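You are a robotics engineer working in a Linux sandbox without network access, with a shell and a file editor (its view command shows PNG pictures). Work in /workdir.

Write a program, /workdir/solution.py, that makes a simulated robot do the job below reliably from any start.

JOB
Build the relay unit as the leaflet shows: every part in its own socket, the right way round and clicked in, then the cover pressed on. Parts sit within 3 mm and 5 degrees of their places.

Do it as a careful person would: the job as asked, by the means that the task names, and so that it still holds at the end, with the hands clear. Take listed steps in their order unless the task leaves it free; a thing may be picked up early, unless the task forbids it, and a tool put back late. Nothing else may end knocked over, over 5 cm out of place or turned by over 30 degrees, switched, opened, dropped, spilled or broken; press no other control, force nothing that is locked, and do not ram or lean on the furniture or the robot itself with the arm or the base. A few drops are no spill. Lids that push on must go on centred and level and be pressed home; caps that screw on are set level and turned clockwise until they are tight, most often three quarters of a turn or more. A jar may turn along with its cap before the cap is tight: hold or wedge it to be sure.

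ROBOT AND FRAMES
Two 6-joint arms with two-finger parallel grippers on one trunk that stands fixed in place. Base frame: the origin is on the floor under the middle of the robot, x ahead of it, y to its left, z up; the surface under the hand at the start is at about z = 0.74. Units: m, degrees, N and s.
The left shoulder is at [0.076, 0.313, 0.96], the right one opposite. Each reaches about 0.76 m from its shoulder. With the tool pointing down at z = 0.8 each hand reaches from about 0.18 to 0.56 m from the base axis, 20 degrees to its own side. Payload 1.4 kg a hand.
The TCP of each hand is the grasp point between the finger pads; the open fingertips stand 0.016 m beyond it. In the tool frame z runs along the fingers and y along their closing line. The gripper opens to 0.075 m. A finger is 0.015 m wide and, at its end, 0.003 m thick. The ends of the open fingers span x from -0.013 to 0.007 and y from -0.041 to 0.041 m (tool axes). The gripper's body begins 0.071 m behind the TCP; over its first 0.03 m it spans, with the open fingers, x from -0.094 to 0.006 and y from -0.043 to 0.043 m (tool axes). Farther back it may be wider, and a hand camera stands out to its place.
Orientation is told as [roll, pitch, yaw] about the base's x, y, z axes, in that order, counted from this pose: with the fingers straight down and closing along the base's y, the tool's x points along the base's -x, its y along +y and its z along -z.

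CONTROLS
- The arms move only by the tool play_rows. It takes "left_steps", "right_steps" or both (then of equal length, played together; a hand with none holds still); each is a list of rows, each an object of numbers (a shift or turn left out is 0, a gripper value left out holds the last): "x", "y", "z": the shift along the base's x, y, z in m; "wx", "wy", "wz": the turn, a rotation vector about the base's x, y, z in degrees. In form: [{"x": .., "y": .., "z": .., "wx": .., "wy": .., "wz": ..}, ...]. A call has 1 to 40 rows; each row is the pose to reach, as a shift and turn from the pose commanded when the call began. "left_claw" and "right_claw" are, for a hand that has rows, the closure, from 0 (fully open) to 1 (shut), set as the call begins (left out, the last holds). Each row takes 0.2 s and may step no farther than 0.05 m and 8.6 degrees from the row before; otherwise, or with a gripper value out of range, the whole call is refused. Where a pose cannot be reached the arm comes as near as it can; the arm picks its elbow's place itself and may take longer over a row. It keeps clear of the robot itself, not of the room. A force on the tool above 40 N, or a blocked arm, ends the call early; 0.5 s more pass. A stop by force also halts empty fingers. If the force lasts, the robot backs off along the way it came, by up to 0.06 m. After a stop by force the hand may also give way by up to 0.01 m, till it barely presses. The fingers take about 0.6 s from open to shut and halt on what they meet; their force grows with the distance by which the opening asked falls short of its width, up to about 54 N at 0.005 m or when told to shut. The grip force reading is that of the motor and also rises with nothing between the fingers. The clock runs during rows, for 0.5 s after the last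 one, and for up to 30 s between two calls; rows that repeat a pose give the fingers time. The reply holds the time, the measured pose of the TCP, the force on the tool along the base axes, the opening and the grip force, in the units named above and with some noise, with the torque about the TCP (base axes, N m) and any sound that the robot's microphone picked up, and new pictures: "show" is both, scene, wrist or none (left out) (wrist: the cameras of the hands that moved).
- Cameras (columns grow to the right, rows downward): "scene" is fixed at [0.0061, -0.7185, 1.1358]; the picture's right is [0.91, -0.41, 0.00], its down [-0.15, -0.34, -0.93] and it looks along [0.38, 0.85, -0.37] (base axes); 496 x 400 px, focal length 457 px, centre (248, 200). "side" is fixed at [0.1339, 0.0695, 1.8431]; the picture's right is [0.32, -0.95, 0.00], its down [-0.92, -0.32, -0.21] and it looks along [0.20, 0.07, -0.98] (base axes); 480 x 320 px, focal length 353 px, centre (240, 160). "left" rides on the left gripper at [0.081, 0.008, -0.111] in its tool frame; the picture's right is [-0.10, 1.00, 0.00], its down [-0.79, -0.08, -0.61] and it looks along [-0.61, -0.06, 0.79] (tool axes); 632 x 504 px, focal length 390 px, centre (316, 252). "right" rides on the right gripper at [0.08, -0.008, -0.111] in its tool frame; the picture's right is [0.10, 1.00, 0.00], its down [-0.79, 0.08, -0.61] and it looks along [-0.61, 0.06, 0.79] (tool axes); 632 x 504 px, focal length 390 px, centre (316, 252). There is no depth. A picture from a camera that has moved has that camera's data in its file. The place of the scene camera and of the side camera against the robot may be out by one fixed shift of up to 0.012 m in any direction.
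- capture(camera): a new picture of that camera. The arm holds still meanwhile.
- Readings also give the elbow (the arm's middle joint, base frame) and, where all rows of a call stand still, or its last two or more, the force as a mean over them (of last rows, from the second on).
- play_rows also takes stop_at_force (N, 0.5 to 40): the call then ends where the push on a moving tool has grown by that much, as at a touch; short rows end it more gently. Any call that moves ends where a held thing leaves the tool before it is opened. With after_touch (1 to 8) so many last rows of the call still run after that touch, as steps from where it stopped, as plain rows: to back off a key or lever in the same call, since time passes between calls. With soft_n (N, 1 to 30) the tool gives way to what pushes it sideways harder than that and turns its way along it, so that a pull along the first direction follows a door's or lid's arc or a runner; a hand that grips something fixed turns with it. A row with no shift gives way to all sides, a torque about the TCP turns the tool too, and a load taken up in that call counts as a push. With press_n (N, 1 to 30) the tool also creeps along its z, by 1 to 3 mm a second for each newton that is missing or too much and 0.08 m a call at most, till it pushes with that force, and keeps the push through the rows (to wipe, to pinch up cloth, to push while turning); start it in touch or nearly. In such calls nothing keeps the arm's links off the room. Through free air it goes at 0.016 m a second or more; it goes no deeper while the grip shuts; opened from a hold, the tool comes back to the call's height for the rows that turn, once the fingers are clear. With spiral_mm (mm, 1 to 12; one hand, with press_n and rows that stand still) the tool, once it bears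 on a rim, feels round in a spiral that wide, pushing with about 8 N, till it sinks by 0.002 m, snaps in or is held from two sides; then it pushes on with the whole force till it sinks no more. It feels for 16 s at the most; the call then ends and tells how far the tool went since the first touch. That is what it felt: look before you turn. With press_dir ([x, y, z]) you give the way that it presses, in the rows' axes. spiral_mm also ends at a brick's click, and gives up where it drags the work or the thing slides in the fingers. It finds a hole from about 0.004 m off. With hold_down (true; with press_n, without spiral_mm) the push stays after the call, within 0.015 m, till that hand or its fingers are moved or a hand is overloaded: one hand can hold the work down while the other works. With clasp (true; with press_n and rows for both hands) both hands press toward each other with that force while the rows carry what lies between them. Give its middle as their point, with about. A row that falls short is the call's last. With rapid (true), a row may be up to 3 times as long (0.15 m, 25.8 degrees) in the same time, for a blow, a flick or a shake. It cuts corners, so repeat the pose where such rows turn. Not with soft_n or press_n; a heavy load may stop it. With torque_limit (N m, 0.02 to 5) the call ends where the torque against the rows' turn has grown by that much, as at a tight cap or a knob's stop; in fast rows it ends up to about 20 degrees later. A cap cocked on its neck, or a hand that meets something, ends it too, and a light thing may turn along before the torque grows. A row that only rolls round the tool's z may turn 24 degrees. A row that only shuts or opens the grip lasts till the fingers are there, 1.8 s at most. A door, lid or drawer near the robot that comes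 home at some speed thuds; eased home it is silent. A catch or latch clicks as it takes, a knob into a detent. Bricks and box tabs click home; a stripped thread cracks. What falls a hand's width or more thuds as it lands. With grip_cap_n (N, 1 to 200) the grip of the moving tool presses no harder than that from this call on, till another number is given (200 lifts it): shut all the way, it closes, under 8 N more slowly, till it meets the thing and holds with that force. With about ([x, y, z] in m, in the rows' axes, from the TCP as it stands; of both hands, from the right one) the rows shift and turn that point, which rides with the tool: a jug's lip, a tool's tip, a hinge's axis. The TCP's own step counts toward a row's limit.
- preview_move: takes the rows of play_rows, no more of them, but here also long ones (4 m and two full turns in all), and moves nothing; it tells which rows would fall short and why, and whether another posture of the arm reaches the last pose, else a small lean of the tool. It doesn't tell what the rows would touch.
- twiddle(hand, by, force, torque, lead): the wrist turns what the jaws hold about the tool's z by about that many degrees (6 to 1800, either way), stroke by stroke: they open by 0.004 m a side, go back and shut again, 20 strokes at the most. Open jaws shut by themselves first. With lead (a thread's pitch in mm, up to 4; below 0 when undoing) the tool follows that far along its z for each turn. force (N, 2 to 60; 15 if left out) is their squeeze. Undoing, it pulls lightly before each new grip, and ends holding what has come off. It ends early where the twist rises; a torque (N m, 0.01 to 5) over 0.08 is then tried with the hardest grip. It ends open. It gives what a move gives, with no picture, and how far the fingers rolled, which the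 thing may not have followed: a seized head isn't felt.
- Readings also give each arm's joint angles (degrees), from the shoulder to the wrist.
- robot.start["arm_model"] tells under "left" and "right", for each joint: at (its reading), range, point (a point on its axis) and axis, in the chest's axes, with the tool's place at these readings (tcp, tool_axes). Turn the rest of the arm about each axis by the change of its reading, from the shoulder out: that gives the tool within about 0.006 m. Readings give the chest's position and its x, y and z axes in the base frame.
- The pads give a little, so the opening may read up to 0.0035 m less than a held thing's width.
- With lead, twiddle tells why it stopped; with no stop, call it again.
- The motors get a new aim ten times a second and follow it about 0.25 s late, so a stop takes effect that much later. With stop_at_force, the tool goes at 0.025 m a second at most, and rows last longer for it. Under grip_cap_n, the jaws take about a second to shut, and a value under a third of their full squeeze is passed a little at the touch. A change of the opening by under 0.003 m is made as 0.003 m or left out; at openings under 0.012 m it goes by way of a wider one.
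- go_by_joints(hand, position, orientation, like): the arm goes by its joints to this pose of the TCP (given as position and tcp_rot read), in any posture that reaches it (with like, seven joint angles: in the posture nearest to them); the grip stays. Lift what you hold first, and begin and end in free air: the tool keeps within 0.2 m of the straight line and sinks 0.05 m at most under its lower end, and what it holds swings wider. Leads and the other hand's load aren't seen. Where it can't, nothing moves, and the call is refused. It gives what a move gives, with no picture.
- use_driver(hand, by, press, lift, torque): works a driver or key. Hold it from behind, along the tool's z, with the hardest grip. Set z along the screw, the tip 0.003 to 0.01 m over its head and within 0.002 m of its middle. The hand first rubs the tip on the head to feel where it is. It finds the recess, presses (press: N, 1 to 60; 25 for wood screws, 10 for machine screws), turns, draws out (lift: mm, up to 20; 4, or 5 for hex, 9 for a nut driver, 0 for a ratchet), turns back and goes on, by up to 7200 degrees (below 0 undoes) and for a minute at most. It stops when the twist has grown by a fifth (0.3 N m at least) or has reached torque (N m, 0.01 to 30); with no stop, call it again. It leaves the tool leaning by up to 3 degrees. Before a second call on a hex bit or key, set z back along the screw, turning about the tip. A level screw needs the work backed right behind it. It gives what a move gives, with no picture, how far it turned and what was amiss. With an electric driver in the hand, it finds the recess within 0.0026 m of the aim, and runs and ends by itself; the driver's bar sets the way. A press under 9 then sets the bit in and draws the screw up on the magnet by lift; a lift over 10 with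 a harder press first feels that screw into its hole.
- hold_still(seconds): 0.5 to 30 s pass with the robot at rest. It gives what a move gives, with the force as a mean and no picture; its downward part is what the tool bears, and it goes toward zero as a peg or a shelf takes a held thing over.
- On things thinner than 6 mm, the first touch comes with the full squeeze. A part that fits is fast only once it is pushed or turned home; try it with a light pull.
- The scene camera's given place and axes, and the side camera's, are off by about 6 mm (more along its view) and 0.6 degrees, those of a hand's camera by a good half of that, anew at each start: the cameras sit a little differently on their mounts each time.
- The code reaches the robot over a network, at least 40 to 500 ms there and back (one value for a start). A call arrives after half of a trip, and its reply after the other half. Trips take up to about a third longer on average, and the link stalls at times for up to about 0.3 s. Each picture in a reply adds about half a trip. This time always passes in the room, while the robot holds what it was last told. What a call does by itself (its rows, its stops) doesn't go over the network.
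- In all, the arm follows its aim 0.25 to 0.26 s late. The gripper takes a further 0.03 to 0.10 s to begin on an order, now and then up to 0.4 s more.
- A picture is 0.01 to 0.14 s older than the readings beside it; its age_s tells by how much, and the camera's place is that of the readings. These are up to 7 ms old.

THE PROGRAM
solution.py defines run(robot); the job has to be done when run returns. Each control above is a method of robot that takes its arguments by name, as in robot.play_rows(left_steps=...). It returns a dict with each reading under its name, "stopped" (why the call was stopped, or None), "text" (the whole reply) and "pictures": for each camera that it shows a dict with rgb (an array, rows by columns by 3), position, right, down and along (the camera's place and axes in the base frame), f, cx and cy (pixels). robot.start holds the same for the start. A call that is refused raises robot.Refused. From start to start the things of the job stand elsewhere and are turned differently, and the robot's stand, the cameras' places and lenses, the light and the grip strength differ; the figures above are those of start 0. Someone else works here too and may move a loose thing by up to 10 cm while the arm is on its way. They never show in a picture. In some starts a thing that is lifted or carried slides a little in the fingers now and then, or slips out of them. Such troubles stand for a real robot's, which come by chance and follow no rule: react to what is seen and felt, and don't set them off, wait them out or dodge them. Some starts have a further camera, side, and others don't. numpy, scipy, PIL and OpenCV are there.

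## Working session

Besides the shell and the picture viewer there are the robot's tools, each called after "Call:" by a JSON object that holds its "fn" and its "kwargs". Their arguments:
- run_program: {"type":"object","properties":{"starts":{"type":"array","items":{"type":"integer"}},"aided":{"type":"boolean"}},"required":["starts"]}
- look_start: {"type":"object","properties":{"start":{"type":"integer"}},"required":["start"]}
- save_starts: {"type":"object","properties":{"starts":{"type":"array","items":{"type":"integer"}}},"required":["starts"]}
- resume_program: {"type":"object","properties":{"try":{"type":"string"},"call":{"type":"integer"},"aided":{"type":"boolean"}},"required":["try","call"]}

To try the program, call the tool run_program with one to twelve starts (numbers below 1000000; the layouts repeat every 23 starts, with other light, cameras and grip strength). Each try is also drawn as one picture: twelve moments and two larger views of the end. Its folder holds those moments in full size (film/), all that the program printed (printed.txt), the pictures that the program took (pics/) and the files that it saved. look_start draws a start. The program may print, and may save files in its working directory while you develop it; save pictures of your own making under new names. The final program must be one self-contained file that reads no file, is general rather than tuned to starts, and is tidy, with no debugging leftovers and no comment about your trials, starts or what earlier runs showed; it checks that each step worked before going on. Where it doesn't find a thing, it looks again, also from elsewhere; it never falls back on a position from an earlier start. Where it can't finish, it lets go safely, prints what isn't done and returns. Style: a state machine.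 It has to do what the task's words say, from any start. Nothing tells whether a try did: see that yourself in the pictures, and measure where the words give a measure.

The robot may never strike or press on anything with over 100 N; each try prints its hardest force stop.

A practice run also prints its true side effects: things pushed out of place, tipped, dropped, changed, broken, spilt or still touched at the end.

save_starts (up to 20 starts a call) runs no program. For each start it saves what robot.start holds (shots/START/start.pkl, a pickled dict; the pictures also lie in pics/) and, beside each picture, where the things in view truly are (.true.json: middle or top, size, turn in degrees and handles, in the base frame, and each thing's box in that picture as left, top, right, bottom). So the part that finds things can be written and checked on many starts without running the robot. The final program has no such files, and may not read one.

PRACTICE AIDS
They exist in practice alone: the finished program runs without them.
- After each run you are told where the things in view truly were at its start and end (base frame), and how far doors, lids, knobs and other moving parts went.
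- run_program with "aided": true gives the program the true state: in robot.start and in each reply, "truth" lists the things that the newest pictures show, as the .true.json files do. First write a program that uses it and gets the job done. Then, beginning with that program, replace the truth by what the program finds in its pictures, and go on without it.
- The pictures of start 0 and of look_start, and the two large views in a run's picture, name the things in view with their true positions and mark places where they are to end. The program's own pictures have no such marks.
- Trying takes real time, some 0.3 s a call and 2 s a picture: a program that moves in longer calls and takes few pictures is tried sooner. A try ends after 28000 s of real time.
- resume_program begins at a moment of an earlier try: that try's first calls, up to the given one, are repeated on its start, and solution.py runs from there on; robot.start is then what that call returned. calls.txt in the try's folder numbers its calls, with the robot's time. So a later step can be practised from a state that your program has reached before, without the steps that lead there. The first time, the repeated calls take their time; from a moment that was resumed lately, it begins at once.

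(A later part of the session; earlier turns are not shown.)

```bash
cd /workdir; cat src/k_rig.py; cat src/i_reach.py
```

```text
from j_plan import *

# ----------------------------------------------------------------------------- the robot's controls

STRAY_THINGS = box(3000, 3000, TABLE - 200, TABLE + 32)
# The push, in N, that an arm keeps after it was blocked.
BLOCKED_PUSH = 2.0


class Trouble(Exception):
    """A move or a check did not go as it should."""


def camera_pose(picture):
    along = unit(picture["along"])
    right = unit(np.cross(picture["down"], along))
    return frame(np.c_[right, np.cross(along, right), along], 1000 * np.array(picture["position"]))


def between(start, goal, mm, degrees=4.0, least=1):
    """Poses along the straight line to a goal, so far apart at most."""
    count = math.ceil(max(*np.divide(apart(start, goal), (mm, degrees)), least, 1))
    return [blend(start, goal, (i + 1) / count) for i in range(count)]


def paced(hand, aims):
    """The rows' poses from the first aim on; a stretched arm swings unless its elbow moves slowly and may settle."""
    elbows = joints_for(hand, np.array(aims))[:, 2]
    counts = np.abs(np.diff(elbows)) / np.interp(np.minimum(elbows[1:], elbows[:-1]), (28, 40, 55), (0.6, 1.2, 9))
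    poses = sum((between(a, b, 48, 8.3, count) for a, b, count in zip(aims, aims[1:], counts)), [])
    return poses + aims[-1:] * (5 if elbows[-1] < 45 and len(poses) > 1 else 0)


class Rig:
    """Moves the arms to true poses and takes pictures."""

    def __init__(self, robot, scene):
        self.robot, self.scene = robot, scene
        self.arms = {name: Arm(name, scene.calibration) for name in SIDE}
        self.clicks = 0
        self.note(robot.start)
        for arm in self.arms.values():
            arm.aim = arm.reading
            self.find_mount(arm, robot.start["pictures"][arm.name])

    def other(self, arm):
        return self.arms[OTHER[arm.name]]

    def note(self, reply):
        for name, arm in self.arms.items():
            roll, pitch, yaw = reply[name + "_tcp_rot"]
            turned = spin(2, yaw) @ spin(1, pitch) @ spin(0, roll) @ spin(1, 180)
            arm.reading = shift(*1000 * np.array(reply[name + "_position"])) @ turned
            arm.opening = 1000 * reply[name + "_opening"]
            arm.force = np.array(reply[name + "_contact_force"])
            if arm.held:
                arm.held.pose = arm.tool @ inverse(arm.grasp.pose)

    @staticmethod
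    def find_mount(arm, picture):
        """Find where the camera truly sits, from its view of the open fingers."""
        nominal = inverse(camera_pose(picture)) @ arm.reading
        view = View(picture, np.eye(4))
        view.blockers = [(PALM, nominal)]
        fits = [fit_pose(fingers_shape(OPEN), nominal @ shift(x, y), [view], (14, 7, 3, 2), nominal, stiffness(3, 0.3), blind=0)
                for x, y in itertools.product((-3, 0, 3), repeat=2)]
        arm.mount = max(fits, key=lambda fit: fit.quality).pose

    def look(self, arm):
        picture = self.robot.capture(camera=arm.name)["pictures"][arm.name]
        view = View(picture, None)
        view.hand, view.mount, view.joints = arm.name, arm.mount, joints_for(arm.name, arm.reading)
        view.blockers = [(fingers_shape(round(2 * arm.opening) / 2), arm.mount), (PALM, arm.mount)]
        self.scene.place_views([view])
        view.number = self.robot.n  # dev
        if balance(view):
            arm.gain = view.gain
        view.gain = arm.gain
        return view

    def play(self, arm, aims, **options):
        """Play rows through poses, given as readings; return why they ended early, if they did."""
        poses = paced(arm.name, [arm.aim, *aims])
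        for some in (poses[first:first + 40] for first in range(0, len(poses), 40)):
            steps = [np.r_[(aim - arm.aim)[:3, 3] / 1000, np.degrees(turn_of(aim[:3, :3] @ arm.aim[:3, :3].T))] for aim in some]
            rows = [dict(zip(("x", "y", "z", "wx", "wy", "wz"), step.tolist())) for step in steps]
            try:
                reply = self.robot.play_rows(**{arm.name + "_steps": rows}, **options)
            except self.robot.Refused as refusal:
                raise Trouble(f"a move was refused: {refusal}") from refusal
            self.note(reply)
            self.clicks += any(sound in reply["text"] for sound in ("snap", "click"))
            stopped = reply["stopped"] or next((why for why in ("out of reach", "leant on") if why in reply["text"]), None)
            arm.aim = arm.reading if stopped else some[-1]
            if stopped:
                return stopped
        return None

    def follow(self, arm, poses, learn=0.6):
        """Move through true poses; a share of what the arm falls short by is made up for in the next move."""
        aims = self.scene.calibration.readings_for(arm.name, poses)
        stopped = self.play(arm, aims + aims[-1:])
        if stopped:
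            raise Trouble(f"the {arm.name} arm was stopped: {stopped}")
        arm.aim = blend(arm.aim, arm.reading, learn)

    def line(self, arm, goal, mm=12.0, learn=0.6):
        """Move straight to a pose, by so many mm a row."""
        self.follow(arm, between(arm.tool, goal, mm), learn)

    def approach(self, arm, goal, back):
        """Come to a pose slowly from behind it, so that the joints' friction leaves the same error each time."""
        behind = moved(goal, 14 * back)
        self.follow(arm, between(arm.tool, behind, 12) + between(behind, goal, 3), 0.8)

    @staticmethod
    def bent(arm, reading, point, newtons):
        """The joint angles to aim at so that a point in the tool's frame pushes down: the joints are springs."""
        joints = joints_for(arm.name, reading)
        levers = (step_map(shift(*point)) @ jacobian(links(arm.name, joints)))[:3] / 1000
        bend = np.degrees(np.degrees(-newtons * reading[2, :3] @ levers) / JOINT_STIFFNESS)
        return joints + bend * min(1, 165 / (apart(reading, links(arm.name, joints + bend)[-1])[0] + 1e-9))

    def lean(self, arm, point, newtons):
        """Push down at a point where the hand bears on something; a push that is cut short goes on as it is felt."""
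        point = carry(inverse(arm.tool), point)
        start, goal = joints_for(arm.name, arm.aim), self.bent(arm, arm.reading, point, newtons)
        distance, degrees = apart(arm.aim, links(arm.name, goal)[-1])
        count = math.ceil(max(distance / 14, degrees / 2.5, 2))
        shares = np.minimum(1, np.arange(1, count + 3) / count)[:, None]
        stopped = self.play(arm, list(links(arm.name, start + shares * (goal - start))[-1]))
        if stopped:
            left = arm.force[2] if stopped == "out of reach" else BLOCKED_PUSH
            arm.aim = links(arm.name, self.bent(arm, arm.reading, point, left))[-1]

    def rake(self, arm, start, pull, newtons):
        """Draw the fingertips from a pose along the bench while they push down; each stroke makes up for their lag."""
        lead = np.zeros(3)
        for share in [*np.linspace(0, 1, math.ceil(np.linalg.norm(pull) / 9) + 1), 1, 1]:
            reading = self.scene.calibration.readings_for(arm.name, [moved(start, share * pull + lead)])[0]
            stopped = self.play(arm, [links(arm.name, self.bent(arm, reading, TIP, newtons))[-1]] * 2)
            lag = (carry(start, TIP) + share * pull - carry(arm.tool, TIP)) * (1, 1, 0)
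            lead += 0.8 * lag
            say("stroke", lag, lead, carry(arm.tool, TIP)[2], arm.force)  # dev
            if stopped or np.linalg.norm(lag) > 24 or (share == 1 and np.linalg.norm(lag) < 3):
                break
        self.lean(arm, carry(arm.tool, TIP), 0)

    def set_opening(self, arm, opening):
        arm.shut = opening == 0
        self.play(arm, [arm.aim], **{arm.name + "_claw": float(1 - opening / OPEN)})

    def route(self, arm, goal):
        """Poses along a free way to a goal, or None; an empty hand that might be in the way goes home first."""
        other, start, leaflet = self.other(arm), arm.tool, self.scene.fixtures.get("leaflet")
        if not other.held and apart(other.tool, other.home)[0] > 30 and not np.allclose(goal, arm.home):
            self.travel(other, other.home)
        groups = [TRUNK, BENCH, self.scene.solids([arm.held, leaflet]), leaflet.solids() if leaflet else [], [STRAY_THINGS]]
        raised = [shift(z=height) @ pose for height in (40, 90) for pose in (start, goal)]
        middle = shift(270, SIDE[arm.name] * 180, TABLE + 200) @ spin(2, SIDE[arm.name] * -30) @ spin(1, 180)
        drawn_in = moved(start, 50 * UP + 110 * unit((shoulder(arm.name) - start[:3, 3]) * (1, 1, 0)))
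        detours = [[], raised[:2], raised[2:], [middle], [drawn_in], [arm.home], [raised[0], arm.home, raised[1]]]
        detours += [[pose, arm.home] for pose in arm.roomy_poses(start, sum(groups, []))]
        rooms = [arm.room(np.array([start, goal, *stops]), arm.opening, sum(groups[:-1], []), 3.0) for stops in detours]
        detours = [stops for stops, room in zip(detours, rooms)
                   if room.min() == room[:2].min() and all(np.isfinite(arm.strain(stop, 0.5)) for stop in stops)]
        for (wanted, count), stops in itertools.product(((22, 5), (10, 5), (3, 4)), detours):
            poses = [start, *stops, goal]
            ways = (arm.way(a, b, groups[:count], other, wanted) for a, b in zip(poses, poses[1:]))
            legs = list(itertools.takewhile(bool, ways))
            if len(legs) > len(stops):
                return sum(legs, [])
        return None

    def travel(self, arm, goal):
        poses = self.route(arm, goal)
        if poses is None:
            raise Trouble(f"the {arm.name} arm found no free way")
        self.follow(arm, poses)

    def view_of(self, point, distance, earlier=()):
        """Look at a point with the free hand that sees it best."""
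        options = []
        for arm in (arm for arm in self.arms.values() if not arm.held):
            other = self.other(arm)
            solids = FURNITURE + self.scene.solids() + [solid.at(other.tool) for solid in BODY if other.held]
            poses, costs = arm.viewpoints(point, distance, solids, earlier)
            if other.held and len(poses):
                costs += tight(arm.room_to(other, poses), 55, 0.5)
            options += [(costs[i], arm, poses[i]) for i in np.argsort(costs)[:3] if np.isfinite(costs[i])]
        for _, arm, pose in sorted(options, key=lambda option: option[0]):
            poses = self.route(arm, pose)
            if poses:
                self.follow(arm, poses)
                return self.look(arm)
        raise Trouble("no hand can see the spot")
from h_scene import *

# ----------------------------------------------------------------------------- room to move

TIP = np.array([1.4, 0.0, 16.0])
BODY = [box(104, 116, -93, -59, -42), box(64, 64, -190, -93, -44), box(50, 56, -143, -93, 88), box(90, 26, -136, -112, 25)]
# Balls that stand for the limbs: number of the link, place in it, radius.
LIMBS = ([(1, (0, 0, z), 48) for z in (140, 200, 264)] + [(2, (-55, 0, z), 42) for z in (50, 110, 170)]
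         + [(3, (0, 0, 0), 45), (3, (-52, 0, 74), 44), (4, (0, 0, 0), 42), (6, (-42, 0, -85), 70), (6, (88, 0, -118), 38)])
LIMB_RADII = np.array([radius for _, _, radius in LIMBS], float)
FOREARM = slice(3, 9)


def gripper_cloud():
    """Points on the gripper, the play that each needs, and the side of the finger that carries it (0: none)."""
    rows = []
    for z in (16, 13, 9.5, 5.5, 1, -4, -10, -17, -25, -35, -47):
        front, back, inner, outer = (np.interp(-z, -FINGER[:, 0], column) for column in FINGER.T[1:])
        for x in np.linspace(back, front, min(6, math.ceil((front - back) / 4) + 1)):
            rows += [(x, side * y, z, 0.03 * (16 - z), side) for side in (-1, 1) for y in (inner, outer)]
    rows += [(*point, 3, 0) for solid in BODY for point in solid.skin(45)]
    rows += [(*point, 3, 0) for solid in BODY[::2] for point in solid.skin(15) if point[2] > solid.high[2] - 1]
    rows = np.array(rows, np.float32)
    return rows[:, :3], rows[:, 3], rows[:, 4]


CLOUD, CLOUD_PLAY, CLOUD_SIDE = gripper_cloud()


def carry_all(poses, points):
    """carry for an array of poses."""
    poses = poses.astype(np.float32)
    return points.astype(np.float32) @ poses[:, :3, :3].transpose(0, 2, 1) + poses[:, None, :3, 3]


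def inverses(poses):
    out = np.tile(np.eye(4), (len(poses), 1, 1))
    out[:, :3, :3] = poses[:, :3, :3].transpose(0, 2, 1)
    out[:, :3, 3:] = -out[:, :3, :3] @ poses[:, :3, 3:]
    return out


def moved(poses, offsets):
    out = poses.copy()
    out[..., :3, 3] += offsets
    return out


def gripper_points(poses, openings):
    spread = np.multiply.outer(np.broadcast_to(openings, len(poses)) / 2, CLOUD_SIDE).astype(np.float32)
    return carry_all(poses, CLOUD) + spread[..., None] * poses[:, None, :3, 1].astype(np.float32)


def gripper_distance(points, openings):
    """A lower bound of the distance from the gripper, for sets of points in its frame."""
    x, y, z = np.ascontiguousarray(np.moveaxis(points, -1, 0))
    y, depth = np.abs(y), 16 - z
    across = y - np.reshape(openings, (-1, 1)).astype(np.float32) / 2
    back, outer = np.minimum(-3.2 - 0.89 * depth, 36.3 - 1.65 * depth), np.maximum(2.1 + 0.175 * depth, 0.42 * depth - 4.8)
    least = functools.reduce(np.maximum, (-depth, depth - 78, x - 8, (back - x) * 0.76, -across, across - outer))
    for solid in BODY:
        (left, _, low), (right, side, high) = solid.low.tolist(), solid.high.tolist()
        least = np.minimum(least, functools.reduce(np.maximum, (left - x, x - right, y - side, low - z, z - high)))
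    return least


def limb_points(hand, joints):
    chain = links(hand, joints)
    return np.stack([chain[link][..., :3, :] @ (*place, 1) for link, place, _ in LIMBS], -2)


def strain(joints, care=1.0):
    """Cost of postures: none in the middle of the joints' ranges, infinite near their ends and with a straight elbow."""
    margins = np.minimum(joints - LOW_LIMIT, HIGH_LIMIT - joints)
    possible = (margins.min(-1) > 3 * care) & (joints[..., 2] > 20 + 12 * care)
    margins[..., 2] = np.minimum(margins[..., 2], (joints[..., 2] - 26) * 0.55)
    margins[..., 4] = (margins[..., 4] - 6) * 0.6
    return np.where(possible, (np.maximum(20 - margins, 0) ** 2).sum(-1) / 100, np.inf)


def tight(room, least, care=1.0):
    """Cost of having little room."""
    return np.where(room >= least * care, (1.3 * least / np.maximum(room, least / 3)) ** 2, np.inf)


class Arm:
    """One arm: its readings, the pose that it aims at, its camera's mount and what it holds."""

    def __init__(self, name, calibration):
        self.name, self.calibration = name, calibration
        self.reading = self.aim = self.mount = None
        self.opening, self.shut, self.force, self.gain = OPEN, False, np.zeros(3), np.ones(3)
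        self.held = self.grasp = None

    @property
    def tool(self):
        return self.calibration.true_pose(self.name, joints_for(self.name, self.reading))

    @property
    def home(self):
        return shift(280, SIDE[self.name] * 430, TABLE + 210) @ spin(2, SIDE[self.name] * 30) @ spin(1, 180)

    @property
    def emptied(self):
        """Whether the fingers have shut farther than the grasp allows."""
        return self.opening < max(self.grasp.width - 4.5, 0.6)

    def joints(self, poses):
        return joints_for(self.name, inverse(self.calibration.foot_error(self.name)) @ poses)

    def poses(self, joints):
        return self.calibration.foot_error(self.name) @ links(self.name, joints)[-1]

    def angles(self, poses):
        """The joint angles as the motors count them; the elbow's is straighter by the reach that the drift costs."""
        joints = self.joints(moved(poses, -self.calibration.drift(self.name))) - self.calibration.errors[self.name][:6]
        loss = np.abs(self.calibration.outward_drift(self.name, joints[..., 0])) / (UPPER_ARM + FOREARM_LENGTH)
        span = np.minimum(np.cos(np.radians(joints[..., 2] - STRAIGHT) / 2) + loss, 1)
        joints[..., 2] = STRAIGHT + 2 * np.degrees(np.arccos(span))
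        return joints

    def strain(self, poses, care=1.0):
        return strain(self.angles(poses), care)

    def within_reach(self, pose):
        """The pose, tipped about the fingertips as little as it takes to keep the joints off their ends."""
        x, y, _ = pose[:3, 3] - shoulder(self.name)
        foot = shift(*carry(pose, TIP)) @ spin(2, math.degrees(math.atan2(y, x)))
        poses = foot @ spins(1, np.array(sorted(range(-24, 25, 2), key=abs))) @ inverse(foot) @ pose
        angles = self.angles(poses)
        margins = np.minimum(angles - LOW_LIMIT, HIGH_LIMIT - angles)[:, 2:4] - (14, 3)
        return poses[np.minimum(margins.min(1), 0).argmax()]

    def softness(self, poses):
        """How many mm the arm gives for each newton that pushes up on the fingertips."""
        chain, tips = links(self.name, self.joints(poses)), poses[:, :3, :3] @ TIP + poses[:, :3, 3]
        levers = [np.cross(link[:, :3, axis], tips - link[:, :3, 3])[:, 2] for link, (axis, _) in zip(chain, JOINT_AXES)]
        return (1 / JOINT_STIFFNESS) @ np.square(levers) / 1000

    def room(self, poses, openings, solids, far=15.0):
        """How far the gripper and the limbs stay from solids at each pose."""
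        limbs = limb_points(self.name, self.joints(poses))[:, FOREARM]
        return np.minimum(clearance(gripper_points(poses, openings), CLOUD_PLAY, solids, far),
                          clearance(limbs, LIMB_RADII[FOREARM], solids, far))

    def load_room(self, poses, solids, far=15.0):
        """The same for the thing that is held."""
        if self.held is None:
            return np.full(len(poses), far)
        return clearance(carry_all(poses @ inverse(self.grasp.pose), self.held.kind.skin), 0.0, solids, far)

    def room_to(self, other, poses):
        """How far it stays from the other arm."""
        points = gripper_points(inverse(other.tool) @ poses, self.opening)
        grippers = (gripper_distance(points, other.opening) - CLOUD_PLAY).min(1)
        return np.minimum(grippers, limb_room(self, poses, other, other.tool[None]))

    def roomy_poses(self, pose, solids):
        """A few poses near a cramped one that have room round them."""
        steps = np.array([(*step, 0, 0) for step in itertools.product((0, -9, 9, -20, 20), repeat=4)])
        poses = self.poses(self.joints(pose) + steps[np.argsort(np.linalg.norm(steps, axis=1), kind="stable")])
        room = np.minimum(self.room(poses, self.opening, solids, 30), self.load_room(poses, solids, 30))
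        return poses[(room > 20) & np.isfinite(self.strain(poses))][:15:3]

    def courses(self, start, goal):
        """Ways by the joints from one pose to another, raised more and more, as functions of the share done."""
        first, last = self.joints(start), self.joints(goal)

        def course(lift, back, shares):
            poses = self.poses(first + shares[:, None] * (last - first))
            inward = unit((shoulder(self.name) - poses[:, :3, 3]) * (1, 1, 0))
            rise = lift * np.sin(math.pi / 2 * np.minimum(1, 4 * np.minimum(shares, 1 - shares)))
            return moved(poses, rise[:, None] * (UP + back * inward))

        return [functools.partial(course, 0, 0)] + [
            functools.partial(course, lift, back) for lift in (30, 70, 120) for back in (0, 0.5, 1.2)]

    def way(self, start, goal, groups, other, wanted):
        """Poses along a way that keeps the wanted room to each group of solids, except near its ends; or None.

        The first group is the trunk, which counts less strictly since the arm keeps clear of it by itself.
        """
        shares, slack = np.linspace(0, 1, 61), np.array([[9.0]] + [[1.5]] * len(groups))
        for course in self.courses(start, goal):
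            poses = course(shares)
            room = np.array([np.minimum(self.room(poses, self.opening, solids, 30), self.load_room(poses, solids, 30))
                             for solids in groups] + [self.room_to(other, poses)])
            gone, left = (np.linalg.norm(poses[:, :3, 3] - pose[:3, 3], axis=1) for pose in (start, goal))
            first, last = np.minimum(room[:, :1], wanted) - slack, np.minimum(room[:, -1:], wanted) - slack
            needed = np.minimum(wanted, np.minimum(first + gone * wanted / 150, last + left * wanted / 150))
            joints = self.angles(poses)
            low, high = np.min([LOW_LIMIT + 3, *joints[[0, -1]]], 0), np.max([HIGH_LIMIT - 3, *joints[[0, -1]]], 0)
            straightest = min(STRAIGHT + 1, *joints[[0, -1], 2] - 1)
            if (room >= needed).all() and (joints > low - 1).all() and (joints < high + 1).all() and joints[:, 2].min() > straightest:
                steps = np.array([apart(a, b) for a, b in zip(poses, poses[1:])]) / (34, 6.5)
                effort = np.r_[0, np.cumsum(np.maximum(steps.max(1), np.abs(np.diff(joints, axis=0)).max(1) / 9) + 1e-6)]
                marks = np.linspace(0, effort[-1], math.ceil(effort[-1]) + 1)[1:]
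                return list(course(np.interp(marks, effort, shares)))
        return None

    def viewpoints(self, point, distance, solids, earlier):
        """Tool poses from which the camera sees a point beyond the fingers, and their costs.

        Views from the earlier camera places cost more.
        """
        x, y, _ = point - shoulder(self.name)
        grid = np.array(list(itertools.product(range(-60, 61, 20), range(-30, 41, 10), range(-90, 91, 30), (1, 1.25, 1.6))))
        turns = spins(2, grid[:, 0]) @ spins(1, 180 - grid[:, 1]) @ spins(2, grid[:, 0] + grid[:, 2])
        turns = spin(2, math.degrees(math.atan2(y, x))) @ turns
        camera = inverse(self.mount)
        ray = camera[:3, :3] @ unit((0, -0.31, 1))
        sight = turns[:, :3, :3] @ ray
        eyes = point - sight * distance * grid[:, 3:]
        poses = moved(turns, eyes - turns[:, :3, :3] @ camera[:3, 3])
        costs = self.strain(poses) + 5 * (grid[:, 3] - 1) + 12 * (sight[:, 2] + 0.88) ** 2 + (grid[:, 2] / 150) ** 2
        for eye in earlier:
            costs += 5 * np.exp(-(np.linalg.norm(sight - unit(point - eye), axis=1) / 0.45) ** 2)
        good = np.nonzero(np.isfinite(costs))[0]
        lines = point - sight[good, None] * np.linspace(12, 150, 30)[:, None]
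        blocked = clearance(lines, 0.0, [solid for solid in solids if solid.distance(point[None])[0] > 3], 8.0) < 2
        return poses[good], costs[good] + 4 * blocked + tight(self.room(poses[good], self.opening, solids, 30), 14)


def limb_room(arm, poses, other, other_poses):
    """How far the limbs of two arms stay from each other and from the other gripper."""
    own, theirs = limb_points(arm.name, arm.joints(poses)), limb_points(other.name, other.joints(other_poses))
    gaps = np.linalg.norm(own[:, :, None] - theirs[:, None], axis=3) - LIMB_RADII - LIMB_RADII[:, None]
    gaps[:, -2:, -2:] = np.inf
    return gaps.min((1, 2)) - 15
```

```bash
cd /workdir; cat src/m_job.py
```

```text
from l_hand import *

# ----------------------------------------------------------------------------- the job

BOARD_SEAT, COVER_SEAT = shift(z=23.8), shift(z=0.2)
PATIENCE = 150
# How far beyond its seat, as the camera sees it, a thing is aimed after each push that fails.
BIASES = (0.0, 0.0, 1.5, -1.5, 3.0, -3.0)
# Direction from the shoulder, reach, height over the bench and outward lean of the hand for each survey picture.
SURVEY = [(25, 260, 220, 0), (-5, 260, 220, 0), (-45, 260, 220, 0), (-30, 420, 190, 8), (-5, 420, 190, 8),
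          (15, 420, 190, 8), (10, 260, 220, 0)]


class Step:
    """One line of the leaflet: a kind of thing and its seat, which for the board is in the nest and else on the board."""

    def __init__(self, kind, place):
        self.kind, self.place = kind, place
        self.failures, self.poor_eyes, self.bias = [], [], np.zeros(3)
        self.troubles = self.fumbles = self.misses = self.set_downs = self.detours = self.searches = 0


def leaflet_steps():
    return ([Step(BOARD, BOARD_SEAT)]
            + [Step(RELAYS[colour], shift(x, 0, 1.2)) for colour, x in zip(RELAY_COLOURS, COLUMNS)]
            + [Step(FUSES[colour], shift(x, 39, 1.2)) for colour, x in zip(FUSE_COLOURS, COLUMNS)]
            + [Step(BLOCK, shift(x, -42, 1.2)) for x in COLUMNS]
            + [Step(SINK, shift(0, -41, 1.2)), Step(RADIO, shift(0, 39, 1.2)), Step(COVER, COVER_SEAT)])


class Job:
    """A state machine: each state is a method that returns the next one."""

    def __init__(self, robot):
        self.scene = Scene()
        self.rig = Hands(robot, self.scene)
        self.arms = self.rig.arms
        self.steps, self.patience = leaflet_steps(), PATIENCE
        self.seated, self.leaning, self.eyes = [], [], []
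        self.base = self.thing = self.plan = self.origin = None

    def work(self):
        state = self.survey
        while state and self.patience > -20:
            self.patience -= 1
            try:
                state = state()
            except (Trouble, ValueError, IndexError, cv2.error) as trouble:
                print(f"{state.__name__}: {trouble}")
                state = self.recover
        undone = [step.kind.name for step in [step for step, _ in self.leaning] + self.steps]
        print("Not done: " + ", ".join(undone) if undone else "The relay unit is built.")

    # ---- helpers

    @property
    def step(self):
        return self.steps[0]

    @property
    def seat(self):
        return moved(self.base.pose @ self.step.place, self.step.bias)

    @property
    def holder(self):
        return next((arm for arm in self.arms.values() if arm.held), None)

    def misfit(self, thing):
        """How far a thing's foot is beside its seat at the worst corner, and how high over it."""
        corners = np.array([(x, y, 0) for x in (-1, 1) for y in (-1, 1)]) * (thing.kind.shape.high - thing.kind.shape.low) / 2
        misses = [carry(inverse(self.seat @ twin) @ thing.pose, corners) - corners for twin in thing.kind.twins]
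        return min((np.abs(miss[:, :2]).max(), miss[:, 2].mean()) for miss in misses)

    def candidates(self):
        return [thing for thing in self.scene.things if thing.kind is self.step.kind]

    def planner(self, thing, care=1.0):
        return Planner(self.scene, self.arms, thing, self.base.pose @ self.step.place, self.step, care)

    def plan_for(self, thing):
        """The plan for a thing where it lies; if there is none, one with narrower margins after the pick."""
        picks = self.planner(thing).picks(thing.pose)
        plans = (self.planner(thing, care).plan(picks) for care in (1.0, 0.6, 0.3))
        return next((plan for plan in plans if plan.arm), Plan())

    def shun(self, arm, grasp):
        """Note that a grasp did not get the thing to its seat."""
        self.step.failures += [(arm.name, self.seat @ twin @ grasp.pose) for twin in self.thing.kind.twins]

    def fit_base(self, view):
        self.rig.fit_thing(self.base, view, 2.0, 0.5, 0.65)
        if self.step.kind is not BOARD:
            self.scene.fixtures["nest"].pose = self.base.pose @ inverse(BOARD_SEAT)

    def sight_seat(self, arm):
        """Find the held thing and its seat in one picture; the board hides its seat from the hand that holds it."""
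        view = self.rig.look(arm)
        self.rig.fit_held(arm, view, 0.7, 2.0)
        self.fit_base(self.rig.side_view(arm, self.thing) if self.step.kind is BOARD else view)

    def lift(self, arm, by):
        goal = arm.within_reach(moved(arm.tool, by))
        for _ in range(3):
            self.rig.line(arm, goal, 7)
            say("lifted", arm.tool[:3, 3] - goal[:3, 3])  # dev
            if apart(arm.tool, goal)[0] < 11:
                break

    # ---- states

    def survey(self):
        """Look the bench over with both hands, each time from a little elsewhere."""
        views, aside = [], 5 * self.step.searches
        self.step.searches += 1
        for arm in (self.arms["right"], self.arms["left"]):
            self.rig.set_opening(arm, 0)
            for azimuth, reach, height, tilt in SURVEY:
                foot = shift(*shoulder(arm.name)[:2], TABLE + height - aside) @ spin(2, (azimuth + aside) * SIDE[arm.name])
                self.rig.travel(arm, foot @ shift(reach) @ spin(1, 180 - tilt))
                views.append(self.rig.look(arm))
        if not (all(self.scene.find_nest(views, name) for name in SIDE) and self.scene.find_fixtures(views)):
            raise Trouble("the nest or the leaflet was not found")
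        self.scene.find_board(views)
        self.scene.find_cover(views)
        for radius, view in itertools.product((250, 450), sorted(views, key=lambda view: view.pose[2, 3])):
            self.scene.find_parts(view, view.pose[:3, 3], radius, False)
        self.base = self.scene.fixtures["nest"]
        return self.choose

    def choose(self):
        if not self.steps or self.patience < 0:
            return self.finish
        things = self.candidates()
        if not things:
            return self.search

        def effort(thing):
            return min(self.plan_for(thing).cost, 30) + 30 * (thing.kind.small and thing.mistakable)

        self.thing = min(things, key=effort) if len(things) > 1 else things[0]
        return self.inspect

    def inspect(self):
        """Look at the chosen thing from near by, until it is clear how it lies."""
        thing, kind, scene = self.thing, self.step.kind, self.scene
        try:
            view = self.rig.view_of(thing.middle, 170 if kind.small else 280, self.step.poor_eyes[-3:])
        finally:
            for other in scene.things:
                if other is thing or (other.kind.small and other.kind.colour == kind.colour
                                      and np.linalg.norm(other.middle - thing.middle) < 20):
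                    scene.forget(other)
        if not kind.small:
            self.rig.fit_thing(thing, view, 4, 3)
            scene.rest(thing, view)
            scene.things.append(thing)
            return self.pick
        for tray in scene.trays_near(thing.middle):
            if not scene.follow_tray(tray, view):
                scene.find_tray(tray, self.rig.view_of(tray.middle, 340))
        scene.find_parts(view, thing.middle, 25, True)
        found = [part for part in scene.things if np.linalg.norm(part.middle - thing.middle) < 25 and part.kind is kind]
        if not found:
            self.step.poor_eyes.append(view.pose[:3, 3])
            found = scene.confirm(thing, view)
        scene.refresh(view)
        if not found:
            return self.choose
        self.thing = part = min(found, key=lambda part: np.linalg.norm(part.middle - thing.middle))
        eyes = [view.pose[:3, 3]]
        trace("first", view, part.kind.shape, part.pose, part.lead, part.guesses[0].quality)  # dev
        say("first", part.lead, part.guesses[0].quality, part.pose[2, :3], part.middle)  # dev
        while len(eyes) < 4 and (part.lead < 200 or part.guesses[0].quality < 0.8):
            view = self.rig.view_of(part.middle, 170, eyes)
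            eyes.append(view.pose[:3, 3])
            scene.review(part, view)
            trace("review", view, part.kind.shape, part.pose, part.lead, part.guesses[0].quality)  # dev
            say("review", part.lead, part.guesses[0].quality, part.pose[2, :3])  # dev
        return self.pick if part.plausible and part.kind is kind else self.choose

    def pick(self):
        thing, rig, planner = self.thing, self.rig, self.planner(self.thing)
        plan, twist, lying = self.plan_for(thing), np.eye(4), None
        if plan.cost > planner.detour_cost():
            rough = planner.rough_pick(thing.pose)
            if plan.cost > rough.cost:
                plan, twist, lying = rough, inverse(thing.pose) @ rough.pose, thing.pose
        if not plan.arm or (thing.kind.small and self.step.fumbles > 1):
            return self.drag
        arm, grasp = plan.arm, plan.grasp
        goal = thing.pose @ twist @ grasp.pose
        back = way_out(goal)
        say("plan", arm.name, plan.state, plan.cost, "tilt", 180 - slant(goal), "grasp", grasp.cost, grasp.width, apart(twist, np.eye(4))[1])  # dev

        def locate():
            view = rig.look(arm)
            rig.fit_thing(thing, view, (2, 2, 1), (1.5, 1.5, 3))
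            self.scene.rest(thing, view)
            return thing.pose @ twist @ grasp.pose

        rig.set_opening(arm, planner.pick_costs(arm, thing.pose @ twist, grasp[None], lying)[1][0])
        height = 14 if thing.kind.small else 24
        rig.travel(arm, moved(goal, (height + 16) * back))
        goal = rig.close_in(arm, locate(), locate, back, height, 1.0)
        low = gripper_points(goal[None], arm.opening)[0, :, 2].min() - carry(thing.pose, thing.kind.skin)[:, 2].min()
        touch_down = 2.5 * (low < 1.5)
        rig.line(arm, shift(z=-touch_down) @ goal, 3, 0.0 if touch_down else 0.8)
        for _ in range(2):
            say("down", carry(arm.tool, TIP) - carry(goal, TIP), touch_down)  # dev
            if touch_down or np.linalg.norm(carry(arm.tool, TIP) - carry(goal, TIP)) < 1.6:
                break
            rig.approach(arm, goal, back)
        self.plan, self.origin = plan, thing.pose @ twist
        thing.pose = self.origin
        self.step.fumbles += 1
        rig.take(arm, thing, grasp, 4.5)
        self.step.misses = self.step.fumbles = 0
        self.lift(arm, 30 * back)
        return self.hold

    def drag(self):
        """Rake a part that can't be taken where it lies, or that the fingers missed twice, to a better place."""
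        thing, rig = self.thing, self.rig
        self.step.fumbles = 0
        plan = self.planner(thing).drag(thing.pose) if thing.kind.small else None
        if plan is None:
            raise Trouble(f"there is no way to take the {thing.kind.name}")
        arm, goal, pull = plan
        offset = goal[:3, 3] - thing.middle
        above = UP * (carry(thing.pose, thing.kind.skin)[:, 2].max() + 6 - carry(goal, TIP)[2])
        say("drag", arm.name, "tilt", 180 - slant(goal), pull, carry(goal, TIP) - thing.middle, arm.angles(goal))  # dev

        def locate():
            view = rig.look(arm)
            rig.fit_thing(thing, view, (2, 2, 1), (1.5, 1.5, 3))
            self.scene.rest(thing, view)
            return frame(goal[:3, :3], thing.middle + offset)

        rig.set_opening(arm, 0)
        rig.travel(arm, moved(goal, above + 18 * UP))
        start = locate()
        for _ in range(2):
            rig.line(arm, moved(start, above), 4, 0.8)
        rig.line(arm, start, 4, 0.0)
        self.step.failures.append((arm.name, start))
        rig.rake(arm, start, pull, 1.5 if above[2] > 10 else 4.0)
        say("dragged", arm.force, carry(arm.tool, TIP) - carry(start, TIP))  # dev
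        self.scene.hints.append((thing.kind.colour, thing.middle))
        thing.pose = moved(thing.pose, 0.8 * (carry(arm.tool, TIP) - carry(start, TIP)) * (1, 1, 0))
        self.lift(arm, 35 * UP)
        return self.choose

    def hold(self):
        """See how the thing sits in the fingers, and decide what to do with it."""
        arm, thing, planner = self.holder, self.thing, self.planner(self.thing, 0.2)
        quality = self.rig.fit_held(arm, self.rig.look(arm), 2.0, 6.0)
        enough = 100 - 50 * self.step.detours - 25 * self.step.set_downs
        if thing.kind.small and (quality < 0.55 or arm.opening > arm.grasp.width + 0.7 or thing.lead < enough):
            return self.put_aside
        handed_over = self.plan.arm not in (arm, None)
        self.plan = planner.plan([(arm, arm.grasp[None], np.zeros(1))])
        if handed_over and self.plan.state != "insert":
            self.shun(arm, arm.grasp)
        say("plan", arm.name, self.plan.state, self.plan.cost, planner.least_cost())  # dev
        if not self.plan.arm or self.patience < 0 or self.plan.cost > planner.detour_cost():
            return self.put_aside
        return {"insert": self.insert, "hand over": self.hand_over, "set down": self.set_down}[self.plan.state]

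    def hand_over(self):
        """Pass the thing to the other hand; a part that the other hand can't take is laid down, to be looked at anew."""
        thing, rig, plan = self.thing, self.rig, self.plan
        giver, taker, offset = plan.arm, rig.other(plan.arm), np.eye(4)

        def locate():
            nonlocal offset
            offset = rig.fit_meeting(giver, taker, offset)
            thing.pose = inverse(offset) @ thing.pose
            return thing.pose @ plan.taker.pose

        rig.travel(giver, plan.pose @ giver.grasp.pose)
        goal = thing.pose @ plan.taker.pose
        back = -goal[:3, 2]
        rig.set_opening(taker, plan.taker.opened(9))
        rig.travel(taker, moved(goal, 50 * back))
        waiting = taker.tool
        try:
            goal = locate()
            for height in (22, 0):
                goal = rig.close_in(taker, goal, locate, back, height, 1.0)
                if np.linalg.norm(carry(goal, TIP) + height * back - carry(taker.tool, TIP)) > 5:
                    raise Trouble("the hands did not meet")
            rig.take(taker, thing, plan.taker, 0.2)
        except Trouble as trouble:
            say("TROUBLE", rig.robot.n, "meeting", trouble)  # dev
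            self.shun(taker, plan.taker)
            rig.set_opening(taker, plan.taker.opened(9))
            rig.line(taker, waiting, 8)
            if not thing.kind.small or giver.emptied:
                raise
            print(f"hand_over: {trouble}")
            return self.put_aside
        self.step.misses = 0
        rig.let_go(giver, 8)
        rig.line(giver, giver.tool @ shift(z=-50), 8)
        rig.travel(giver, giver.home)
        return self.hold

    def set_down(self):
        rig, plan, arm = self.rig, self.plan, self.plan.arm
        back = way_out(plan.pose @ arm.grasp.pose)
        self.step.set_downs += 1
        rig.travel(arm, moved(plan.pose @ arm.grasp.pose, 30 * UP))
        rig.fit_held(arm, rig.look(arm), 1.0, 3.0)
        rig.approach(arm, moved(plan.pose @ arm.grasp.pose, 10 * UP), UP)
        rig.line(arm, moved(plan.pose @ arm.grasp.pose, -3 * UP), 3, 0.0)
        rig.let_go(arm, 14)
        self.lift(arm, 35 * back)
        return self.choose

    def insert(self):
        """Lower the held thing onto its seat, until it stands in the middle of it."""
        thing, rig, arm, kind = self.thing, self.rig, self.plan.arm, self.thing.kind
        twin = min(kind.twins, key=lambda twin: apart(self.seat @ twin, self.plan.pose)[1])

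        def locate():
            self.sight_seat(arm)
            return self.seat @ twin @ arm.grasp.pose

        rig.travel(arm, moved(self.seat @ twin @ arm.grasp.pose, (kind.depth + 22) * UP))
        sight = unit((thing.middle - (arm.tool @ inverse(arm.mount))[:3, 3]) * (1, 1, 0))
        self.step.bias = BIASES[self.step.misses % len(BIASES)] * sight
        if kind is BOARD:
            rig.view_of(self.seat[:3, 3], 230)
        goal = locate()
        for attempt in range(5):
            goal = rig.close_in(arm, goal, locate, UP, kind.depth + 6, 0.6)
            rig.line(arm, moved(goal, -2 * UP), 3, 0.0)
            goal = locate()
            beside, height = self.misfit(thing)
            say("lowered", step_to(self.seat @ twin, thing.pose) / STEP_UNITS, beside, arm.force, rig.clicks)  # dev
            tolerance = (0.9 if kind.small else 2.0) + 0.2 * attempt
            if rig.clicks or beside < tolerance + 2 * (height < kind.depth - 2.5):
                return self.push
        raise Trouble(f"the {kind.name} did not find its seat")

    def push(self):
        """Press the thing in, lightly at first and harder only if it has found its way."""
        thing, rig, arm, step = self.thing, self.rig, self.plan.arm, self.step
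        rig.lean(arm, thing.pose[:3, 3], 9)
        self.sight_seat(arm)
        beside, height = self.misfit(thing)
        say("leant", step_to(self.seat, thing.pose) / STEP_UNITS, arm.force)  # dev
        found = beside < 4 and height < thing.kind.catch + 2.7
        for newtons in (17, 23, 29):
            if found and thing.kind is not BOARD and (not rig.clicks or thing.kind is COVER):
                rig.lean(arm, thing.pose[:3, 3], newtons)
                say("pushed", newtons, arm.force, rig.clicks)  # dev
        if rig.clicks or (found and thing.kind is BOARD):
            return self.release
        rig.lean(arm, thing.pose[:3, 3], 0)
        step.misses += 1
        if step.misses % 2 == 0:
            raise Trouble(f"the {thing.kind.name} did not go in")
        self.lift(arm, 22 * UP)
        return self.hold

    def release(self):
        """Let go of the seated thing, which is now a piece of the unit; the board, which doesn't click, is looked at."""
        thing, rig, arm = self.thing, self.rig, self.plan.arm
        rig.clicks = 0
        rig.lean(arm, thing.pose[:3, 3], 0)
        rig.let_go(arm, 6)
        if thing.kind is BOARD:
            self.lift(arm, 30 * UP)
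            self.fit_base(rig.side_view(arm, thing))
            self.step.bias = np.zeros(3)
            say("seated", step_to(self.seat, thing.pose) / STEP_UNITS)  # dev
            if max(self.misfit(thing)) > 2.2:
                raise Trouble("the board does not lie in the nest")
            self.base = thing
        else:
            self.base.kind = self.base.kind.joined(thing.kind, self.step.place)
            self.scene.things.remove(thing)
            self.seated.append(self.step)
        self.steps, self.patience = self.steps[1:], PATIENCE
        self.scene.expect([step.kind for step in self.steps])
        if thing.kind is BOARD:
            return self.resurvey
        self.lift(arm, 42 * UP)
        return self.check if len(self.steps) == 1 else self.choose

    def check(self):
        """Before the cover goes on, look whether each part still stands upright; a second look settles any doubt."""
        suspects = self.seated
        for _ in range(2):
            view = self.rig.view_of(self.base.middle, 230, self.eyes)
            self.eyes.append(view.pose[:3, 3])
            self.fit_base(view)
            self.leaning, unseen = [], []
            for step in suspects:
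                others = [(other.kind.shape, self.base.pose @ other.place) for other in self.seated if other is not step]
                seat, top = self.base.pose @ step.place, step.kind.shape.high * UP
                pose = self.rig.fit_seated(step.kind, seat, view, others + [(BOARD.shape, self.base.pose)])
                if pose is None:
                    unseen.append(step)
                elif apart(pose, seat)[1] > 5 and np.linalg.norm(carry(pose, top) - carry(seat, top)) > 2:
                    self.leaning.append((step, pose))
            suspects = unseen + [step for step, _ in self.leaning]
        return self.straighten if self.leaning and len(self.eyes) < 8 else self.choose

    def straighten(self):
        """Grip a part that leans in its socket, which sets it upright, and press it in again."""
        rig, (step, pose) = self.rig, self.leaning[len(self.eyes) // 2 % len(self.leaning)]
        planner = Planner(self.scene, self.arms, Thing(step.kind, pose), self.base.pose @ step.place, step, 0.6)
        cost, arm, grasp, opening = planner.righting(pose)
        say("righting", step.kind.name, cost, arm.name, grasp.width, opening)  # dev
        if cost == np.inf:
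            raise Trouble(f"there is no way to grip the leaning {step.kind.name}")

        def locate():
            self.fit_base(rig.look(arm))
            return self.base.pose @ step.place @ grasp.pose

        rig.set_opening(arm, opening)
        rig.travel(arm, moved(planner.seat @ grasp.pose, 40 * UP))
        rig.line(arm, rig.close_in(arm, locate(), locate, UP, 24, 1.0), 3, 0.8)
        rig.set_opening(arm, 0)
        for newtons in (9, 17, 23, 0):
            rig.lean(arm, planner.seat[:3, 3], newtons)
            say("pushed", newtons, arm.force, rig.clicks, arm.opening)  # dev
        rig.set_opening(arm, grasp.opened(6))
        self.lift(arm, 42 * UP)
        return self.check

    def resurvey(self):
        """Look at what the board has hidden: its rest, and any part beside it."""
        if "rest" in self.scene.fixtures:
            view = self.rig.view_of(self.scene.fixtures["rest"].middle, 340)
            self.scene.find_tray(self.scene.fixtures["rest"], view)
            self.scene.refresh(view)
        return self.choose

    def search(self):
        """Look for the present step's thing: where it was last, at hints and parts of its colour, and all over the mat."""
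        kind, scene, step = self.step.kind, self.scene, self.step
        last = scene.last_seen.get(kind.colour or kind, scene.fixtures["nest"].middle)
        alike = [thing for thing in scene.things if kind.small and thing.kind.colour == kind.colour]
        grid = [np.array((x, y, TABLE)) for x in range(290 - 65 * (step.searches % 2), 800, 130)
                for y in range(-480 - 45 * (step.searches % 4), 601, 180) if scene.on_mat((x, y)) > -30]
        spots = [last, last] + [thing.middle for thing in alike] + sorted(grid, key=lambda spot: np.linalg.norm(spot - last))
        views, followed = [], []
        while spots:
            hint = scene.hint(kind.colour) if views and len(followed) < 12 else None
            if hint is not None and sum(np.linalg.norm(hint - old) < 40 for old in followed) < 3:
                followed.append(hint)
                spots.insert(0, hint)
            spot = np.r_[spots.pop(0)[:2], TABLE]
            try:
                views.append(self.rig.view_of(spot, 230 if kind.small else 330, [view.pose[:3, 3] for view in views[-2:]]))
            except Trouble:
                continue
            for thing in [thing for thing in alike if np.linalg.norm(thing.middle - spot) < 30]:
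                scene.forget(thing)
            if kind.small:
                scene.find_parts(views[-1], spot, 110, True)
            else:
                (scene.find_board if kind is BOARD else scene.find_cover)(views[-3:])
            scene.refresh(views[-1])
            if self.candidates():
                return self.choose
        step.searches += 1
        self.patience -= PATIENCE // 4
        raise Trouble(f"no {kind.name} is in sight")

    def recover(self):
        """Get the hands clear after a trouble, and go on from what they hold."""
        rig = self.rig
        if self.holder and rig.clicks:
            return self.release
        for arm in self.arms.values():
            if arm.held and arm.emptied:
                self.scene.forget(arm.held)
                arm.held = None
            if not arm.held and arm.shut and arm.opening > 0.6:
                rig.set_opening(arm, min(OPEN, arm.opening + 10))
            if arm.tool[2, 3] < TABLE + 90:
                if self.steps:
                    self.step.failures.append((arm.name, arm.tool))
                rig.lean(arm, arm.tool[:3, 3], 0)
                self.lift(arm, 35 * UP + (15 * (arm.tool[0, 3] < 350), 0, 0))
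        if self.holder:
            self.step.troubles += 1
            return self.hold if self.step.troubles % 3 else self.put_aside
        if self.base is None:
            self.patience -= PATIENCE // 3
            return self.survey if self.patience > 0 else self.finish
        return self.choose

    def put_aside(self):
        """Lay the held thing down: a part on a free spot, however it sits in the fingers, a big thing where it was."""
        rig, thing, arm = self.rig, self.thing, self.holder
        if not thing.kind.small:
            self.plan = Plan(0, arm, arm.grasp, "set down", self.origin)
            return self.set_down
        goal = self.planner(thing).aside(arm, (0, 50, -50)[self.step.detours % 3])
        self.step.detours += 1
        rig.travel(arm, moved(goal, 55 * UP))
        rig.line(arm, moved(goal, -6 * UP), 5, 0.0)
        rig.let_go(arm, 20)
        self.lift(arm, 45 * UP)
        self.scene.forget(thing)
        return self.choose

    def finish(self):
        for arm in self.arms.values():
            self.rig.travel(arm, arm.home)


def run(robot):
    Job(robot).work()
```

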